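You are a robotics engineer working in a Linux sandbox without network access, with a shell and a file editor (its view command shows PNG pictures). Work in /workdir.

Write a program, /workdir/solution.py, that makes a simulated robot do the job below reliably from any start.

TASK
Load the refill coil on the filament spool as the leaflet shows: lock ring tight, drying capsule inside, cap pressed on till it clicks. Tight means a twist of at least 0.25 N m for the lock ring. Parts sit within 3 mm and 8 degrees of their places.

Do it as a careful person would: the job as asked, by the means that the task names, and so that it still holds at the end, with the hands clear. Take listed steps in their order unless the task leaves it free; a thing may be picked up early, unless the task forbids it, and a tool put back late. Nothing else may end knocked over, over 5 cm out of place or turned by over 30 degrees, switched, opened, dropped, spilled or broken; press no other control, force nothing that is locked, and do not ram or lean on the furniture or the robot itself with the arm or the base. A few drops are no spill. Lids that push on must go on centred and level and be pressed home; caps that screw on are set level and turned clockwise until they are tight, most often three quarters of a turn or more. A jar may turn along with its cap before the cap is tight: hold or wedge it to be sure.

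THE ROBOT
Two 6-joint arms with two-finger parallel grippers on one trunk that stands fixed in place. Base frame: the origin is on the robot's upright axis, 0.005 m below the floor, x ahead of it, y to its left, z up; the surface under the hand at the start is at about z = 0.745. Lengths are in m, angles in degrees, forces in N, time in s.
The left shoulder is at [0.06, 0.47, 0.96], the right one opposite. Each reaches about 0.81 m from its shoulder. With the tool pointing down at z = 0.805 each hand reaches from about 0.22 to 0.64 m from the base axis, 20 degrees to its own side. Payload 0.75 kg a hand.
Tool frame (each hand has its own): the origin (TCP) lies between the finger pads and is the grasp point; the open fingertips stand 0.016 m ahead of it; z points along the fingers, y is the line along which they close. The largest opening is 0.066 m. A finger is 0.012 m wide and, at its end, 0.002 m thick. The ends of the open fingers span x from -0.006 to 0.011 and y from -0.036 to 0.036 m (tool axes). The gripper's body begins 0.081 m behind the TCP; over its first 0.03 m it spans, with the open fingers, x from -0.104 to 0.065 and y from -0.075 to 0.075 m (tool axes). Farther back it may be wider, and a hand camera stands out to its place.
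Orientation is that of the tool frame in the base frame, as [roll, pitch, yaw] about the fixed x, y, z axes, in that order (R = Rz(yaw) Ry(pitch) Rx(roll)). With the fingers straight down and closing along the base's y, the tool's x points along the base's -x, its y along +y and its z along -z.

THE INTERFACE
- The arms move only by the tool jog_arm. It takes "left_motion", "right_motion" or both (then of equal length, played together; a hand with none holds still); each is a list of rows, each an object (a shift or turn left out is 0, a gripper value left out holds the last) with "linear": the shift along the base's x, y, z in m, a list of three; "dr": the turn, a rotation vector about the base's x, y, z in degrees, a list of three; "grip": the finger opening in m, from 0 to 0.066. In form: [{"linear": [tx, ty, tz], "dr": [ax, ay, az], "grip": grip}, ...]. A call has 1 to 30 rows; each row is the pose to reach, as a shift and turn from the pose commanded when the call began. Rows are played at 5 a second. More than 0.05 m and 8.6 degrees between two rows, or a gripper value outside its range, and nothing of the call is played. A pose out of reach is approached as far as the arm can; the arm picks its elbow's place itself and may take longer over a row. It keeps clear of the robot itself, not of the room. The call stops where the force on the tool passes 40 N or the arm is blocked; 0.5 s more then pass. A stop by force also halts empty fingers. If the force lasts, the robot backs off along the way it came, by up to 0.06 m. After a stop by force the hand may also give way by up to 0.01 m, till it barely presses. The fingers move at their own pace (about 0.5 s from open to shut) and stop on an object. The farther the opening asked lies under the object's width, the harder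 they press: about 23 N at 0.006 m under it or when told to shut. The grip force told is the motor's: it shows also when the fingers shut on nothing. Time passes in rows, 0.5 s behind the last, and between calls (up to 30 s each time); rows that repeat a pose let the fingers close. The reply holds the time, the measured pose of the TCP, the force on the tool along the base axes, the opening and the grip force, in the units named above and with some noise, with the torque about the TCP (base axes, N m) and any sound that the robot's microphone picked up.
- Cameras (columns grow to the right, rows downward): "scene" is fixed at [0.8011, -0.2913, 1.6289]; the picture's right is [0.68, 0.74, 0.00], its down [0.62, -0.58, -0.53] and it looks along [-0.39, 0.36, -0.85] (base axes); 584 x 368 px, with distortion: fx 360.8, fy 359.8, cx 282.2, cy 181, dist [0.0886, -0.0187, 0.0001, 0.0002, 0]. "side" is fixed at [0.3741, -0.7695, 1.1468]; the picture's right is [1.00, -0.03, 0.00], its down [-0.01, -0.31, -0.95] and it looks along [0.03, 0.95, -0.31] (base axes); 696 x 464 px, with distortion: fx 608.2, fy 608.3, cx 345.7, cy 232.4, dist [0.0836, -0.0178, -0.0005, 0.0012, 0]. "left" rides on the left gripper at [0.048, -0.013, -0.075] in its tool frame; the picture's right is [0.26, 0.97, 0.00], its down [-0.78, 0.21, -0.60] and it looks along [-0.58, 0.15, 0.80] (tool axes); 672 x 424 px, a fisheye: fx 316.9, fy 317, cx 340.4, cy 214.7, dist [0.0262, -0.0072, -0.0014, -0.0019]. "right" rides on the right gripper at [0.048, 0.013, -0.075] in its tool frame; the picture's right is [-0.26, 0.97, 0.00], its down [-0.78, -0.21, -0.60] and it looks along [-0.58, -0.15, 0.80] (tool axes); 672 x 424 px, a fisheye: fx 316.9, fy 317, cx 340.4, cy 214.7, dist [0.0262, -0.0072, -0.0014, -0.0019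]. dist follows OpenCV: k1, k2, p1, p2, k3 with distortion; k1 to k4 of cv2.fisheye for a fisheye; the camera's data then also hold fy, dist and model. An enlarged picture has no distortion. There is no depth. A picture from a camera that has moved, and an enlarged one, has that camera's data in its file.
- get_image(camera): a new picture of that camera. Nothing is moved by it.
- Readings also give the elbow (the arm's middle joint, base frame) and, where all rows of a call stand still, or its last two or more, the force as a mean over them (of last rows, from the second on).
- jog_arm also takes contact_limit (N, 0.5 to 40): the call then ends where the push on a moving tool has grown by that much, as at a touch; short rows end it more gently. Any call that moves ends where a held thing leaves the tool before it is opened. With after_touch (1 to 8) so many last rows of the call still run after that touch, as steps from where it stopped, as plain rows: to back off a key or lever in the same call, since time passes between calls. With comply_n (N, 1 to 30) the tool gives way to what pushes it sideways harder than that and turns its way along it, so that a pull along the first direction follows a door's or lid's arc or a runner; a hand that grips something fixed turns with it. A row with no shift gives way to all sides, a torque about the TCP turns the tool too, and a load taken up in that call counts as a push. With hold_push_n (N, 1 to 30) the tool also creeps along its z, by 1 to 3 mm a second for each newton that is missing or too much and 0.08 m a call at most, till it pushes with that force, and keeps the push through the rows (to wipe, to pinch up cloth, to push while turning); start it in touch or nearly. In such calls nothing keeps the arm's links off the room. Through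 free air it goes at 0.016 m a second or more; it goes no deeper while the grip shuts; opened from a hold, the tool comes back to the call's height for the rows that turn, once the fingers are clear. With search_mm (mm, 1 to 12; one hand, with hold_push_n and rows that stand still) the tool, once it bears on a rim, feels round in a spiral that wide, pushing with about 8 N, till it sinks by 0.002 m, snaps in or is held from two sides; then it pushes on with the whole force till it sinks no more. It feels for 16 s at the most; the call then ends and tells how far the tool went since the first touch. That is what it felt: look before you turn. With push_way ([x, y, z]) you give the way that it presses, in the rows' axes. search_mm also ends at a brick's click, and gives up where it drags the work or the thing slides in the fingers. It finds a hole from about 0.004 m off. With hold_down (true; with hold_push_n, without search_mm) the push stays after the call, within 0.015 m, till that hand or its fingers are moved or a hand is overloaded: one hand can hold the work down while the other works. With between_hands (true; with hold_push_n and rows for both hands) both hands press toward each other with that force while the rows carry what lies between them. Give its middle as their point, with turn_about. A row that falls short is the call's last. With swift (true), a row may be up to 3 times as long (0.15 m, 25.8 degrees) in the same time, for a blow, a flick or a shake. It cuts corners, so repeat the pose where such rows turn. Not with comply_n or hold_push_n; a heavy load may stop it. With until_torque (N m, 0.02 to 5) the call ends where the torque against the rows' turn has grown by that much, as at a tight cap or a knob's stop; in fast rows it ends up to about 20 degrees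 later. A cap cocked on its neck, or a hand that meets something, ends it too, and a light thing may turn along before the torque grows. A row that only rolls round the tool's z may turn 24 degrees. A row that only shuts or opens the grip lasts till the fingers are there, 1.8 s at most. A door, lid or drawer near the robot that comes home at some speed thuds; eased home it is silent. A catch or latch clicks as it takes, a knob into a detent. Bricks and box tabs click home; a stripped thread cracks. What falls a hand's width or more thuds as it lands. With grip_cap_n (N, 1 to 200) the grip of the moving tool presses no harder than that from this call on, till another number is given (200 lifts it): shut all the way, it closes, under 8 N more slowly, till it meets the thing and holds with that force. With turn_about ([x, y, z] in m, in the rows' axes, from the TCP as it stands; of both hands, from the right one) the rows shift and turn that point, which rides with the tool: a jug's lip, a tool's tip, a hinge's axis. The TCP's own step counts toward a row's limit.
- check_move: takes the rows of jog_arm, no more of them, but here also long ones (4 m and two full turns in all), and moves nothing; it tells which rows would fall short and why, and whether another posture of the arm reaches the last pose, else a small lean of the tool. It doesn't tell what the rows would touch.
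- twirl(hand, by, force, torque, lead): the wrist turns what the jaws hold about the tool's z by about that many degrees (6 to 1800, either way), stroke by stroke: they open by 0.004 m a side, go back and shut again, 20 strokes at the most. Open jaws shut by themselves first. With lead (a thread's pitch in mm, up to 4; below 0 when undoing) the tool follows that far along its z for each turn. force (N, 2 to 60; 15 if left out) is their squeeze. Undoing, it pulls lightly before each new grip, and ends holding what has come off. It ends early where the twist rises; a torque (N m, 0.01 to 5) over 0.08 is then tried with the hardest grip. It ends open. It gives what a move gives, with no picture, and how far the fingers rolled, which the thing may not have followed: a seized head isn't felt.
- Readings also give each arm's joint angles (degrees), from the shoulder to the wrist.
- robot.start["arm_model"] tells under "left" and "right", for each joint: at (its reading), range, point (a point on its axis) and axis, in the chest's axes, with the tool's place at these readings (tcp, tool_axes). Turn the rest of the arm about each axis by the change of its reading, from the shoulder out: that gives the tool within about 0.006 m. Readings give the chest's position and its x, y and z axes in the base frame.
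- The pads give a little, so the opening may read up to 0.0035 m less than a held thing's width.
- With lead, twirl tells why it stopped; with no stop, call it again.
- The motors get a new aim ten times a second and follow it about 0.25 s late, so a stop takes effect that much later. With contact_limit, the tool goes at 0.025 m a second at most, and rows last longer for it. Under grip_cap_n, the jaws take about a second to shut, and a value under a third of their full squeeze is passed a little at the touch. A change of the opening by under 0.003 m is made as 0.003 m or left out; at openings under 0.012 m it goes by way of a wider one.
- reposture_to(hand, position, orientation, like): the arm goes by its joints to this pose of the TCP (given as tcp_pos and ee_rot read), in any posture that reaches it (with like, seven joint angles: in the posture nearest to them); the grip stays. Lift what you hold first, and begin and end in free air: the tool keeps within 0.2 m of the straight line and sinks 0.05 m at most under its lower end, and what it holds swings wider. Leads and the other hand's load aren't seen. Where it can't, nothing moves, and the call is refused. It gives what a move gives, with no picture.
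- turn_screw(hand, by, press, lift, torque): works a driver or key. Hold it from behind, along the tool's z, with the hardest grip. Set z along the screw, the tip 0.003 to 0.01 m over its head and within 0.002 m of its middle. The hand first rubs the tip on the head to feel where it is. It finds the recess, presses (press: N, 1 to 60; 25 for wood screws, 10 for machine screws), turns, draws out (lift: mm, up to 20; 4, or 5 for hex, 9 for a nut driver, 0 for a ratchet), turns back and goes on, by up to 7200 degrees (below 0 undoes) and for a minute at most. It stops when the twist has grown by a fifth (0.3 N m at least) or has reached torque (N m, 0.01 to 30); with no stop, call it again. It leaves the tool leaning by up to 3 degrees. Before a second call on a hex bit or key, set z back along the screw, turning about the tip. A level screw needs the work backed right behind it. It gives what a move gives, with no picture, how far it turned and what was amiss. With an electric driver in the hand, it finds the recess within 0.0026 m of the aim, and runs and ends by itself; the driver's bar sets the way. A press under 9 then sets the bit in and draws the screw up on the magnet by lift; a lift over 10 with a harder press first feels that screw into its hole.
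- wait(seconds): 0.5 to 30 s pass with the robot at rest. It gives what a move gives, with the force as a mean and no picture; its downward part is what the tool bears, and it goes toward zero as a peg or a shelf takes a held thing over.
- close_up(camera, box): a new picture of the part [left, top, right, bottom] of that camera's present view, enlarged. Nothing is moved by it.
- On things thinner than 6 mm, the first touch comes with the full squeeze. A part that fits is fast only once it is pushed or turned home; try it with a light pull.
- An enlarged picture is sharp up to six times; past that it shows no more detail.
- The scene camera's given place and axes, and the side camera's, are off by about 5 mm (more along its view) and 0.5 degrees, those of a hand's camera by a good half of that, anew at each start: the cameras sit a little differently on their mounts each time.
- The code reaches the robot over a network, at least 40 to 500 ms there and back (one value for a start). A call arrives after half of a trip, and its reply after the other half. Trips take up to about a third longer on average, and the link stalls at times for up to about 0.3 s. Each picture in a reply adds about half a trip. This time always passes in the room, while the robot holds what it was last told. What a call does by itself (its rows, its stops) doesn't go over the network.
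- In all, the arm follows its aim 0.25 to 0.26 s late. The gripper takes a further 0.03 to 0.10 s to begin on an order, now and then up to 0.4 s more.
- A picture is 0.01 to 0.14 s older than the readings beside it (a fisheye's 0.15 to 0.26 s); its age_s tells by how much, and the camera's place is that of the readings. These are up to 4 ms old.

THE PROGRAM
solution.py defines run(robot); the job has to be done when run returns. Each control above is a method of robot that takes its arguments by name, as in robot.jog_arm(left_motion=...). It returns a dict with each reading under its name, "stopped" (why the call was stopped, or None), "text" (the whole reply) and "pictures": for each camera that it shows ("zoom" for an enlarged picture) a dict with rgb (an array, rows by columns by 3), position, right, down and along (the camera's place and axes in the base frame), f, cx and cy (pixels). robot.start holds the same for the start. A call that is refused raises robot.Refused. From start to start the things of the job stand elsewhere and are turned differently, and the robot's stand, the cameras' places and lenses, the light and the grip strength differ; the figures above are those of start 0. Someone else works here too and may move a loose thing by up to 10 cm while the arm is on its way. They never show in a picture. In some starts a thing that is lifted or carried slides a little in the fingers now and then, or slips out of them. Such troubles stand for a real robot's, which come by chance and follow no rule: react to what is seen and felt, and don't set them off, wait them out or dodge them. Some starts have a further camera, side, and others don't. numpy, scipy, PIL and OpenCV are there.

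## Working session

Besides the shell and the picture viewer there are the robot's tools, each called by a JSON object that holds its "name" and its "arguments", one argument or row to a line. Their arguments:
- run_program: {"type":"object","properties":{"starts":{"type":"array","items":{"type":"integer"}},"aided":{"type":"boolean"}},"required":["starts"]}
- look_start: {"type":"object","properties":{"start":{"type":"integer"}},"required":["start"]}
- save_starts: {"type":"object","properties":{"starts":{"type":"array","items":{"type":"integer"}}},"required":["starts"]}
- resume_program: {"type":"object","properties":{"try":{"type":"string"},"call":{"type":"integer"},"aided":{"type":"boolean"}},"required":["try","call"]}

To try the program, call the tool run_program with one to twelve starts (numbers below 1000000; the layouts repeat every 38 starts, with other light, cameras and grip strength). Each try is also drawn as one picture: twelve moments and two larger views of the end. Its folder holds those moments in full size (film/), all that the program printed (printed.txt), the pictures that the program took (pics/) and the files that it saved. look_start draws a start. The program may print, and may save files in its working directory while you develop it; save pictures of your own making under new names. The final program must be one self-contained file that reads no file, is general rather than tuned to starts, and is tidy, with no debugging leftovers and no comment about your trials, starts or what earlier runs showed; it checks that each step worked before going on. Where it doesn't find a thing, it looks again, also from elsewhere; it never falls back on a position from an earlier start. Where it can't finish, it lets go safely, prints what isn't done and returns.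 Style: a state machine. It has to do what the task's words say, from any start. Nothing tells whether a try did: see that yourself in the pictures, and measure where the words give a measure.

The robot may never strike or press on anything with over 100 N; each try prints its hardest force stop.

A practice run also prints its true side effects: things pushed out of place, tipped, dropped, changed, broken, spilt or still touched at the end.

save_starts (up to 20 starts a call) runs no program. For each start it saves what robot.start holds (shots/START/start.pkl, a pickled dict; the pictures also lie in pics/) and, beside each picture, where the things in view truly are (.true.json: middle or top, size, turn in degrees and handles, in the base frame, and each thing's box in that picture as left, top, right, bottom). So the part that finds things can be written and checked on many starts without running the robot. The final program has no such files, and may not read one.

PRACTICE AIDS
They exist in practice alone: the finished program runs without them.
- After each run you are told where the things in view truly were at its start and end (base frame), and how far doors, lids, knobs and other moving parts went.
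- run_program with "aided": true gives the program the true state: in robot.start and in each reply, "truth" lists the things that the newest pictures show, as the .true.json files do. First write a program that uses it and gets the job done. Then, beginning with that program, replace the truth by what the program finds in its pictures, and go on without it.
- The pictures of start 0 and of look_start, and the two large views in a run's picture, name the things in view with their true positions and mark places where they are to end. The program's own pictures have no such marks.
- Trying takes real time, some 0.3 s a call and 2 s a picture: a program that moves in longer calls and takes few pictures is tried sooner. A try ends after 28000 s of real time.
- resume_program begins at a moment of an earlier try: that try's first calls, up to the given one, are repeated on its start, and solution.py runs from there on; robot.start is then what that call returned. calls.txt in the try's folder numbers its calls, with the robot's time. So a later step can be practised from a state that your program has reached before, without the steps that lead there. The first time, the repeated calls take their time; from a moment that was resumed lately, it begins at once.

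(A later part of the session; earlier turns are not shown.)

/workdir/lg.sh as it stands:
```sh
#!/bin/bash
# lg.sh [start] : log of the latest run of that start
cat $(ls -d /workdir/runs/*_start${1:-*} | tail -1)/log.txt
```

```bash
cd /workdir && ./lg.sh | sed -n '/==/,$p' | sed 's/  */ /g' | cut -c1-140
```

```text
 48 == refill coil left 0.624 tilt 26.658 [-16. 29.54 109.02 -38.88 23.77 24.29] [-44.1 51.09 64.73 -4.56 37.75 -34.35]
 50 f023 refill coil sup 0.87 n 482 err 0.12/0.10 p [ 7.3 -3.6 1.99] lean [0.03 0.19] T [0.49, 0.237, 0.768] 0 -176.0
 52 f024 refill coil sup 0.86 n 472 err 0.07/0.07 p [-0.26 -0.07 -0.64] lean [0.05 0.15] T [0.49, 0.237, 0.768] 0 -176.0
 54 at miss [0.29 0.14 0.23] F [-0.33 0.44 1.46] T [ 0.01 0.03 -0.09] w 48.0
 56 lift miss [-0.59 1.88 99.98] F [ 0.39 -0.31 -7.12] T [ 0.19 -0.12 0.05] w 38.2
 57 f025 refill coil sup 0.92 n 327 err 0.08/0.07 p [ 1.29 -3.85 3.16] lean [0.02 5.1 ] T [0.49, 0.238, 0.871] 5 -175.0
 59 f026 stem sup 0.00 n 0 err 1.00/0.10 p [0. 0. 0.] lean [0. 0.]
 60 f027 refill coil sup 0.84 n 298 err 0.09/0.08 p [-0.08 -0.16 0.35] lean [ 0.29 -0.23] T [0.492, -0.024, 0.876] 0 -174.0
 61 h96 miss [ 0.73 0.24 -1.68] F [-2.67 2.51 -2.98] T [0.31 0.03 0.01] w 38.2
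 62 h90 miss [ 0.4 0.68 -2.35] F [ 6.62 -6.45 -4.91] T [0.31 0.02 0.02] w 38.2
 63 h19 miss [0.66 0.84 0.18] F [ 0.55 -0.54 -2.55] T [ 0.28 0.05 -0.02] w 38.2
 64 h14 miss [ 0.3 1.12 -0.3 ] F [-3.82 4.05 -1.83] T [ 0.17 -0.01 0. ] w 38.0
 65 h9 miss [ 0.26 0.59 -1.7 ] F [-2.98 3.08 -2.7 ] T [ 0.18 -0.01 0. ] w 37.9
 66 h4 miss [0.82 0.35 0.74] F [-1.14 1.36 -2.28] T [0.21 0.06 0.03] w 37.9
 67 h-1 miss [ 1.1 -0.17 5.07] F [-1.48 1.44 0.46] T [ 0.35 0.07 -0.02] w 37.9
 68 f028 refill coil sup 0.94 n 303 err 0.09/0.07 p [ 0.21 -0.38 0.68] lean [0.19 0.63] T [0.493, -0.026, 0.773] 1 -174.0
 68 height [ 0.63 -0.17 4.42]
 69 open miss [ -1.59 -263.5 5.28] F [-2.83 2.84 1.27] T [0.09 0.04 0. ] w 47.9
 71 f029 refill coil sup 0.90 n 461 err 0.09/0.10 p [-0.51 -0.6 -0.33] lean [0.11 0.15] T [0.493, -0.026, 0.772] 0 -174.0
 71 final [ 0.12 -0.77 4.1 ]
 73 == spool flange right 0.297 tilt 20.0 [29. 34.93 97.62 0.74 27.46 -1.6 ] [44.74 50.33 59.12 2.33 50.64 -6.42]
 75 f030 spool flange sup 0.72 n 533 err 0.15/0.13 p [ 0.07 -2.03 0.98] lean [0.1 0.17] T [0.505, -0.222, 0.76] 0 -87.0
 77 f031 spool flange sup 0.68 n 385 err 0.14/0.14 p [ 0.61 -0.36 -0.58] lean [0.1 0.13] T [0.505, -0.222, 0.76] 0 -87.0
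 79 at miss [-1.07 -1.01 -1.36] F [-1.78 -0.89 1.82] T [-0.09 0.06 0.01] w 66.0
 81 lift miss [ -1.58 -1.21 101.63] F [ 0.63 0.7 -3.39] T [ 0.02 -0.11 0. ] w 49.1
 82 f032 spool flange sup 0.74 n 396 err 0.08/0.11 p [ 0.15 -0.64 0.28] lean [ 0.44 -0.1 ] T [0.505, -0.223, 0.863] 0 -86.0
 84 f033 stem sup 0.27 n 16 err 0.99/0.10 p [1.15 0.76 0.45] lean [-0.01 -0. ]
 85 f034 spool flange sup 0.75 n 403 err 0.08/0.11 p [-0.01 0.53 -0.13] lean [0.07 0.07] T [0.492, -0.028, 0.868] 0 -66.0
 86 h96 miss [-1.14 -0.79 -2.88] F [-4.46 -4.78 -0.91] T [0.02 0.01 0.01] w 49.1
 87 h90 miss [0.05 0.04 2.01] F [0.44 0.28 0.62] T [-0.05 0.1 -0.02] w 49.1
 88 h81 miss [-0.6 -0.75 -1.49] F [-0.04 -0.05 0.44] T [-0.04 0.12 0. ] w 49.1
 89 h76 miss [-0.6 -0.86 1.31] F [-2.13 -1.79 1.13] T [-0.07 0.09 -0.02] w 49.1
 90 h71 miss [0.67 0.08 5.9 ] F [-4.75 -4.73 5.6 ] T [-0.06 0.19 0.05] w 49.1
 91 wiggled miss [-0.58 0.4 -1.14] F [-4.59 -4.51 -0.23] T [ 0.03 -0.02 0. ] w 49.1
 92 h69 miss [-0.56 0.68 0.67] F [-0.61 -0.77 0.21] T [-0.09 0.07 -0.01] w 49.1
 93 h64 miss [-0.32 1.05 3.87] F [-3.03 -2.45 5.06] T [-0.21 0.21 0. ] w 49.1
 94 wiggled miss [-0.92 0.23 0.55] F [-5.6 -6.01 -0.28] T [ 0.01 -0.05 -0.03] w 49.1
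 95 h61 miss [-0.74 0.23 2.26] F [-4.64 -4.9 3.43] T [ 0. 0.04 -0.03] w 49.1
 96 h56 miss [-0.61 0.71 6.64] F [-5.35 -5.23 8.01] T [-0.13 0.22 0. ] w 49.1
 97 wiggled miss [ 0.06 0.14 -0.28] F [-4.35 -5.19 -0.6 ] T [ 0.05 -0.06 0.02] w 49.1
 98 h56 miss [0.38 0.12 2.12] F [-2.48 -2.88 2.82] T [-0.05 0.05 0.01] w 49.1
 99 h51 miss [ 0.3 -0.07 2.64] F [-5.36 -5.36 3.94] T [-0.05 0.03 0.02] w 49.1
100 h46 miss [0.3 0.09 2.35] F [-0.74 -0.44 2. ] T [-0.1 0.06 0.08] w 49.1
101 h41 miss [ 0.54 -0.04 0.46] F [-2.58 -3.06 1.35] T [-0.02 0.01 -0.01] w 49.0
102 h36 miss [ 0.67 -0.04 4.36] F [-3.5 -3.28 7.07] T [-0.15 0.22 0.02] w 49.0
103 wiggled miss [1.1 0.24 0.07] F [-5.46 -5.64 0.52] T [ 0.09 -0.06 -0.01] w 49.0
104 h33 miss [1.09 0.26 2.89] F [-3.61 -3.77 2.78] T [ 0.1 -0.09 -0.09] w 49.0
105 h28 miss [1.35 0.39 7.68] F [ -9.95 -10.11 10.14] T [-0.03 -0.17 -0.14] w 49.0
106 f035 spool flange sup 0.70 n 278 err 0.09/0.12 p [-0.23 -0.69 0.33] lean [0.36 0.33] T [0.494, -0.027, 0.797] 0 -65.0
106 height [ 1.06 -0.31 36.38]
107 open miss [ 5.14 -0.4 -1.27] F [-2.42 -2.85 5.7 ] T [-0.04 0.18 0.11] w 65.9
109 f036 spool flange sup 0.70 n 475 err 0.09/0.10 p [-1.12 0.65 0.85] lean [0.14 0.66] T [0.493, -0.027, 0.797] 0 -66.0
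109 final [-0.06 0.34 37.24]
110 == lock ring right 0.151 tilt 25.0 [ 58.21 39.76 92.62 -18.32 24.85 33.33] [44.57 46.06 66.32 3.38 42.77 -7.41]
112 f037 lock ring sup 0.75 n 271 err 0.25/0.19 p [ 3.15 -0.45 -1.13] lean [-0.11 -0.19] T [0.367, -0.024, 0.755] 0 111.0
114 f038 lock ring sup 0.68 n 300 err 0.11/0.10 p [-0.02 -0.26 0.81] lean [ 0.05 -0.02] T [0.367, -0.024, 0.755] 0 111.0
116 at miss [-0.03 0.13 -1.12] F [-0.54 -1.18 1.51] T [-0.07 0.05 -0.04] w 66.0
118 lift miss [ 0.27 0.95 103.57] F [ 0.57 0.69 -2.6 ] T [-0.02 0.02 -0.05] w 51.8
119 f039 lock ring sup 0.79 n 286 err 0.11/0.10 p [-0.05 -0.18 -0.17] lean [0.13 0.08] T [0.367, -0.024, 0.859] 0 112.0
121 f040 stem sup 0.66 n 120 err 0.28/0.10 p [ 0.26 -0.07 -0.26] lean [-0.01 -0. ]
122 f041 lock ring sup 0.78 n 284 err 0.11/0.10 p [-0.16 0.26 -0.5 ] lean [0.28 0.31] T [0.491, -0.028, 0.863] 0 122.0
123 h96 miss [-0.87 -0.1 -0.69] F [-1.54 -1.4 0.4 ] T [-0.11 0.07 0.01] w 51.8
124 h90 miss [-0.11 -0.32 -0.82] F [-0.54 -1.21 1.09] T [-0.06 0.09 0.01] w 51.8
125 h81 miss [ 0.02 -0.57 -0.63] F [0.64 0.58 1.19] T [-0.14 0.03 0. ] w 51.8
126 h76 miss [-0.26 -0.66 0.58] F [-2.44 -2.44 2.42] T [-0.08 0.07 0.04] w 51.8
127 h71 miss [-0.13 -0.75 -0.44] F [0.39 0.62 1.14] T [-0.1 0.03 0.01] w 51.7
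128 h66 miss [ 0.11 -0.58 3.48] F [-2.54 -2.82 5.75] T [-0.1 0.31 0.04] w 51.7
129 f042 lock ring sup 0.71 n 220 err 0.12/0.13 p [-0.05 0.02 -0.12] lean [-0.25 -0.01] T [0.493, -0.028, 0.825] 0 122.0
129 height [ 0.07 -0.59 68.96]
130 twist 0.049 [-5.4 -6.72 4.4 ]
134 f043 lock ring sup 0.61 n 237 err 0.06/0.12 p [ 0.24 -1.1 0.66] lean [0.04 0.06] T [0.493, -0.028, 0.824] 0 78.0
134 height [ 0.31 -1.69 69.62]
137 twist 0.088 [-2.66 -4.47 0.33]
141 f044 lock ring sup 0.59 n 223 err 0.06/0.13 p [ 0.86 0.13 -0.46] lean [-0.01 0.2 ] T [0.494, -0.028, 0.824] 0 -11.0
141 height [ 1.16 -1.57 69.16]
144 twist 0.056 [-3.43 -5.29 1.47]
148 f045 lock ring sup 0.56 n 200 err 0.06/0.12 p [-0.21 -0.25 -0.78] lean [-0.06 0.78] T [0.494, -0.028, 0.823] 0 -100.0
148 height [ 0.95 -1.82 68.38]
151 twist 0.088 [-5.75 -7.06 2.82]
155 f046 lock ring sup 0.60 n 215 err 0.06/0.12 p [-0.29 0.93 -0.6 ] lean [-0.19 0.71] T [0.493, -0.027, 0.822] 0 171.0
155 height [ 0.67 -0.89 67.78]
158 twist 0.071 [-3.26 -3.94 1.38]
162 f047 lock ring sup 0.56 n 216 err 0.07/0.12 p [-0.78 2.65 -0.75] lean [-0.53 0.47] T [0.492, -0.024, 0.821] 0 82.0
162 height [-0.11 1.76 67.03]
165 twist 0.054 [-1.97 -2.15 0.57]
169 f048 lock ring sup 0.55 n 211 err 0.06/0.12 p [ 0.97 0.9 -0.62] lean [-0.05 0.64] T [0.493, -0.023, 0.821] 0 -7.0
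169 height [ 0.86 2.66 66.41]
172 twist 0.076 [-3.04 -3.54 1.29]
176 f049 lock ring sup 0.55 n 184 err 0.07/0.11 p [ 1.83 -0.48 -0.59] lean [0.09 0.54] T [0.495, -0.024, 0.82] 0 -95.0
176 height [ 2.69 2.18 65.81]
179 twist 0.084 [-1.8 -1.63 0.79]
183 f050 lock ring sup 0.55 n 178 err 0.08/0.13 p [-0.81 1.77 -0.8 ] lean [-0.27 0.58] T [0.494, -0.022, 0.819] 0 176.0
183 height [ 1.88 3.94 65.01]
186 twist 0.181 [-4.4 -3.64 0.63]
190 f051 lock ring sup 0.54 n 187 err 0.07/0.13 p [-2. 3.29 -1.16] lean [0.24 0.52] T [0.493, -0.019, 0.819] 0 93.0
190 height [-0.11 7.23 63.85]
193 twist 0.176 [-3.7 -2.32 0.97]
197 f052 lock ring sup 0.46 n 163 err 0.07/0.13 p [ 0.99 0.34 -0.1 ] lean [-0.03 0.69] T [0.493, -0.018, 0.818] 0 14.0
197 height [ 0.87 7.57 63.75]
200 twist 0.167 [-3.42 -1.76 -0.15]
204 f053 lock ring sup 0.56 n 163 err 0.08/0.12 p [ 2.42 0.55 -1.27] lean [ 0.15 -0.26] T [0.496, -0.018, 0.817] 0 -73.0
204 height [ 3.29 8.12 62.49]
206 twist 0.065 [ 5.78 4.23 -1.05] [-0.29 2.18 0.81 0.02 0.01 -0.56]
207 twist 0.102 [ 4.46 3.13 -1.08] [-0.16 2.62 -0.15 -0.02 0.87 -0.81]
208 twist 0.097 [ 2.76 2.22 -0.46] [-0.1 2.57 -0.14 0.26 0.87 -0.98]
209 twist 0.101 [ 3.27 3.19 -0.23] [ 0.04 2.81 -0.65 0.13 1.19 -1.19]
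210 twist 0.072 [ 4.83 4.81 -1. ] [ 0.13 2.42 0.14 0.13 0.46 -0.42]
211 twist 0.004 [ 5.83 5.24 -1.21] [ 0.26 2.26 0.48 -0.03 0.17 0.07]
212 twist 0.068 [ 1.75 2.26 -0.13] [ 0.28 2.48 -0.09 0.08 0.83 -0.53]
213 twist 0.032 [ 2.18 2.96 -0.19] [ 0.44 2.32 0.25 -0.21 0.45 0.4 ]
214 twist 0.039 [ 0.65 2.25 -0.85] [ 0.29 2.26 0.4 0.61 0.41 -1.28]
215 twist 0.052 [ 2.64 4.15 -0.6 ] [ 0.43 2.19 0.54 0.28 -0.05 -0.72]
216 twist 0.044 [ 2. 3.6 -0.21] [ 0.47 2.27 0.35 0.36 0.27 -0.65]
217 twist 0.029 [1.12 2.86 0.11] [ 0.63 2.08 0.78 0.08 -0.22 -0.1 ]
218 twist 0.041 [ 1.58 3.57 -2.51] [ 0.65 2.02 0.85 0.15 -0.18 -0.12]
219 twist 0.033 [-3.38 -0.61 1.12] [ 0.6 0.2 0.9 0.51 0.23 -0.93]
220 twist 0.162 [-7.71 -5.23 3.95] [ 0.69 0.28 0.78 0.43 0.13 -0.91]
221 twist 0.159 [-7.58 -5.75 3.25] [ 0.76 0.18 1.05 0.34 -0.24 -0.95]
222 twist 0.128 [-5.3 -2.93 2.06] [ 0.82 0.21 1. 0.26 -0.38 -0.52]
223 twist 0.103 [-3.43 -1.73 0. ] [ 0.68 0.22 1.01 0.36 -0.61 -1.08]
227 f054 lock ring sup 0.54 n 158 err 0.09/0.13 p [ 0.72 1.68 -0.17] lean [-0.36 0.07] T [0.496, -0.016, 0.817] 0 -143.0
227 height [ 4.01 9.8 62.32]
229 twist 0.11 [ 7.98 5.89 -1.37] [-0.26 3.2 -1.02 -0.1 1.03 -0.42]
230 twist 0.057 [ 6.94 5.14 -0.7 ] [-0.18 2.73 -0.28 -0.28 0.74 -0.25]
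231 twist 0.091 [ 6.04 4.47 -1.31] [-0.11 2.8 -0.43 -0.32 0.97 -0.65]
232 twist 0.079 [ 5.67 4.44 -0.93] [-0.21 2.39 0.45 0.14 0.37 -0.82]
233 twist 0.054 [ 7.35 6.84 -2.33] [-0.04 2.39 0.4 0.1 0.32 -0.67]
234 twist 0.072 [ 6.2 6.07 -1.56] [-0.01 2.16 0.83 0.18 0.01 -0.72]
235 twist 0.046 [ 3.54 3.21 -0.57] [ 0.18 2.35 0.31 -0.12 0.53 -0.24]
236 twist 0.045 [ 4.35 4.77 -1.3 ] [ 0.21 2.44 0.18 0.16 0.47 -0.38]
237 twist 0.025 [ 4.72 6.08 -1.56] [ 0.23 2.45 0.09 0.37 0.5 -1.01]
238 twist 0.051 [ 3.22 4.73 -1.38] [ 0.34 2.67 -0.35 0.19 0.84 -0.76]
239 twist 0.057 [ 3.39 4.84 -1.25] [ 0.34 2.61 -0.24 0.4 0.81 -1.11]
240 twist 0.076 [ 1.88 3.48 -0.34] [ 0.51 2.72 -0.41 0.08 0.83 -0.38]
241 twist 0.018 [ 4.3 6.21 -1.22] [ 0.48 2.36 0.22 0.43 0.26 -0.98]
242 twist -0.016 [ 3.9 6.7 -2.85] [ 0.59 2.33 0.33 0.24 0. -0.33]
243 twist 0.043 [ 4.81 6.92 -1.67] [ 0.63 2.36 0.26 0.3 0.08 -0.56]
244 twist -0.013 [ 2.53 4.72 -0.2 ] [ 0.68 2.36 0.24 0.33 0.09 -0.64]
245 twist -0.024 [ 5.93 8.52 -2.7 ] [ 0.77 2.26 0.46 0.22 -0.14 -0.4 ]
246 twist 0.07 [-4.69 -2.42 2.55] [ 0.76 0.29 0.8 0.4 0.07 -0.72]
250 f055 lock ring sup 0.18 n 44 err 0.35/0.23 p [-2.31 0.42 2.71] lean [ 1.3 -1.34] T [0.487, -0.017, 0.816] 0 133.0
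250 height [ 1.7 10.22 65.03]
253 twist -0.012 [-4.58 -5.87 12.13]
257 f056 lock ring sup 0.10 n 35 err 0.36/0.50 p [ 0.08 -0.51 -1.76] lean [ 1.03 -0.37] T [0.441, -0.049, 0.816] 0 141.0
257 height [ 1.78 9.72 63.28]
260 twist 0.059 [-0.12 -0.37 0.43]
264 f057 lock ring sup 0.13 n 44 err 0.31/0.39 p [ 2.45 0.98 -0.61] lean [1.75 0.97] T [0.436, -0.065, 0.816] 0 131.0
264 height [ 4.23 10.7 62.66]
267 twist -0.025 [-2.24 -2.97 0.87]
271 f058 lock ring sup 0.13 n 31 err 0.27/0.29 p [-2.02 -1.33 -1.51] lean [2.32 2.02] T [0.434, -0.067, 0.816] 0 125.0
271 height [ 2.21 9.37 61.16]
273 twist -0.022 [-1.16 -0.89 0.22] [-0.29 -1.92 5.82 -0.06 -2.29 -1.16]
274 twist 0.023 [ 3.58 2.78 -1.39] [-0.15 2.52 -0.3 -0.24 0.7 -0.22]
275 twist 0.04 [ 7.88 6.54 -0.95] [-0.07 2.27 0.45 -0.27 -0.07 -0.18]
276 twist -0.005 [ 4.57 4.14 -1.62] [-0.03 2.42 -0.15 -0.23 0.53 -0.02]
277 twist -0.018 [ 6.59 5.08 -1.47] [ 0.14 2.35 -0.17 -0.44 0.56 0.24]
278 twist -0.018 [ 6.33 5.59 -1.1 ] [ 0.02 2.1 0.59 -0.33 -0.1 -0.2 ]
279 twist 0.02 [ 3.97 3.44 -1.13] [-0.09 2.54 -0.21 -0.27 0.59 -0.1 ]
280 twist -0.052 [ 2.88 2.34 -1.99] [-0.12 2.42 -0.01 -0.02 0.33 -0.01]
281 twist -0.014 [ 2.67 2.5 -1.83] [ 0.03 2.55 -0.19 -0.39 0.47 0.25]
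282 twist -0.016 [ 6.1 5.62 -1.42] [ 0.06 2.35 0.04 -0.22 0.26 -0.2 ]
283 twist -0.003 [ 4.2 3.88 -1.41] [ 0.04 2.42 -0.11 -0.13 0.49 0.12]
284 twist -0.002 [ 5.26 5.59 -1.52] [-0.1 2.26 0.33 0.24 -0.01 -0.46]
285 twist -0.026 [ 5.12 5.41 -1.29] [ 0.04 2.24 0.24 -0.15 0.27 0.09]
286 twist -0.002 [ 1.54 1.79 -1.93] [-0.14 2.32 0.19 0.11 0.37 -0.24]
287 twist 0.049 [-4.08 -4.58 0.29] [-0.06 0.5 0.55 0.01 0.12 -0.04]
288 twist 0.03 [-3.53 -4.23 0.06] [-0.02 0.42 0.82 0.05 -0.04 0.07]
289 twist 0.0 [-3.31 -3.86 0.34] [-0.08 0.4 0.95 0.31 -0.38 -0.43]
290 twist 0.044 [-4.13 -4.81 0.21] [-0.15 0.48 0.6 0.17 0.18 -0.17]
291 open miss [-1.23 1.07 25.89] F [-0.29 -0.45 0.69] T [-0.02 0.11 -0.02] w 65.9
293 f059 lock ring sup 0.13 n 51 err 0.52/0.50 p [-3.75 1.87 2.1 ] lean [-0.07 0.66] T [0.434, -0.067, 0.816] 0 125.0
293 final [-1.54 11.24 63.26]
295 == drying capsule right 0.158 tilt 25.0 [58.88 43.39 74.04 0.78 37.57 -1.63] [44.57 43.91 65.01 3.18 46.22 -7.12]
298 f060 drying capsule sup 0.78 n 214 err 0.43/0.18 p [ 3.36 -1.08 -0.1 ] lean [ 0.09 -0.12] T [0.369, 0.045, 0.782] 0 81.0
300 f061 drying capsule sup 0.70 n 303 err 0.13/0.06 p [ 0.44 -0.51 -0.23] lean [0.12 0.11] T [0.369, 0.045, 0.782] 0 81.0
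302 at miss [ 0.3 -0.75 -1.13] F [-0.93 -1.51 1.13] T [-0.11 0.04 -0.01] w 39.8
304 lift miss [ 0.2 -0.75 104.27] F [ 0.57 0.89 -2.58] T [ 0.09 -0.08 0.02] w 16.3
305 f062 drying capsule sup 0.72 n 184 err 0.14/0.10 p [ 0.61 0.86 -2.54] lean [3.45 2.92] T [0.37, 0.044, 0.887] 1 81.0
307 f063 stem sup 0.05 n 23 err 0.42/0.10 p [-1.43 0.9 -0.96] lean [-0. 0.01]
308 f064 drying capsule sup 0.66 n 168 err 0.16/0.10 p [0.15 0.29 0. ] lean [ 0.02 -0.15] T [0.492, -0.031, 0.893] 4 71.0
309 h96 miss [ 1.91 0.71 -0.83] F [ 0.4 -0.06 1.53] T [-0.13 0.07 0. ] w 16.3
310 h90 miss [1.49 0.54 1.57] F [ 4.25 4.2 -0.25] T [-0.08 0.08 0.01] w 16.3
311 h88 miss [0.82 0.59 0.62] F [-0.44 -0.92 0.8 ] T [-0.01 0. 0. ] w 16.3
312 h83 miss [ 0.64 0.07 -1.68] F [-2.07 -2.14 0.14] T [ 0.07 -0.06 0. ] w 16.3
313 h78 miss [-0.39 -0.43 -0.89] F [ 4.59 5.28 -1.42] T [-0.1 0.06 -0.02] w 16.3
314 h73 miss [-0.11 0.03 -0.27] F [-1.23 -1.22 0.93] T [-0.09 0.08 0. ] w 16.3
315 h68 miss [-0.11 -0.85 -1.98] F [-3.11 -3.26 0.19] T [ 0.1 -0.02 -0.01] w 16.3
316 h63 miss [ 0.47 -0.21 1.11] F [-0.67 -0.57 1.12] T [-0.01 0.09 -0.04] w 16.3
317 h58 miss [ 0.3 -0.71 0.4 ] F [0.55 0.44 1.42] T [-0.05 0.1 -0.03] w 16.3
318 h53 miss [ 0.3 -1.32 -1.09] F [-1.68 -2.2 0.93] T [-0.07 0.07 0. ] w 16.3
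319 h48 miss [ 0.11 -0.13 -0.57] F [0.24 0.6 1.2 ] T [-0.08 0.03 0.02] w 16.3
320 h43 miss [ 0.02 -0.22 3.23] F [-3.45 -3.56 4.64] T [-0.17 0.12 -0.02] w 16.3
321 f065 drying capsule sup 0.55 n 88 err 0.28/0.45 p [-2.71 -2.29 0.17] lean [2.81 1.78] T [0.49, -0.03, 0.831] 4 72.0
321 height [-3.31 -2.36 46.36]
322 open miss [117.84 -77.18 45.86] F [-1.43 -1.43 1.64] T [-0.1 0.07 -0.01] w 40.3
324 f066 drying capsule sup 0.62 n 192 err 0.21/0.24 p [1.92 1.11 1.8 ] lean [0.14 0.15] T [0.491, -0.028, 0.831] 0 72.0
324 final [-1.39 -1.25 48.16]
325 == stem cap left 0.171 tilt 30.0 [-69.96 51.97 68.38 -0.04 29.66 0.08] [-48.72 51.24 53.44 -0.9 45.33 1.74]
328 f067 stem cap sup 0.94 n 322 err 0.17/0.13 p [ 7.35 -0.7 -1.3 ] lean [-23.02 -1.31] T [0.277, -0.125, 0.759] 24 113.0
330 f068 stem cap sup 0.94 n 341 err 0.06/0.07 p [0.54 0.46 0.21] lean [-23. -1.38] T [0.277, -0.125, 0.759] 24 113.0
331 !! 788.5 left None ["left hand out of reach, approached as far as the arm can: row 2 (row 2: the arm would meet the robot's body; short 
332 !! 791.7 left None ["left hand out of reach, approached as far as the arm can: row 12 (row 12: the arm would meet the robot's body; shor
332 at miss [ 1.22 -5.55 43.73] F [-1.5 6.7 10.7] T [ 0.16 1.04 -0.45] w 57.8
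334 Traceback (most recent call last):
 File "solution.py", line 1021, in dev_run
 try: body(Spy(robot))
 ~~~~^^^^^^^^^^^^
 File "solution.py", line 1055, in body
 arm.glide(arm.tool.shifted(UP*(B.carry_level-part.pose.p[2])),0.08);state(arm,'lift',g)
 ~~~~~~~~~^^^^^^^^^^^^^^^^^^^^^^^^^^^^^^^^^^^^^^^^^^^^^^^^^^^^^^^^^^
 File "solution.py", line 701, in glide
 return self.follow(self.sparing(path, goal.apply(point)), free, **options)
 ~~~~~~~~~~~^^^^^^^^^^^^^^^^^^^^^^^^^^^^^^^^^^^^^^^^^^^^^^^^^^^^^^^^
 File "solution.py", line 648, in follow
 played = self.send(aims + 2 * aims[-1:], **options)
 File "solution.py", line 631, in send
 reply = self.robot.jog_arm(**{f"{self.side}_motion": rows}, **options)
 File "solution.py", line 1015, in call
 r = getattr(s.robot, name)(**kw)
 ~~~~~~~~~~~~^^
Refused: row 1 steps farther than a row can; nothing moved
```

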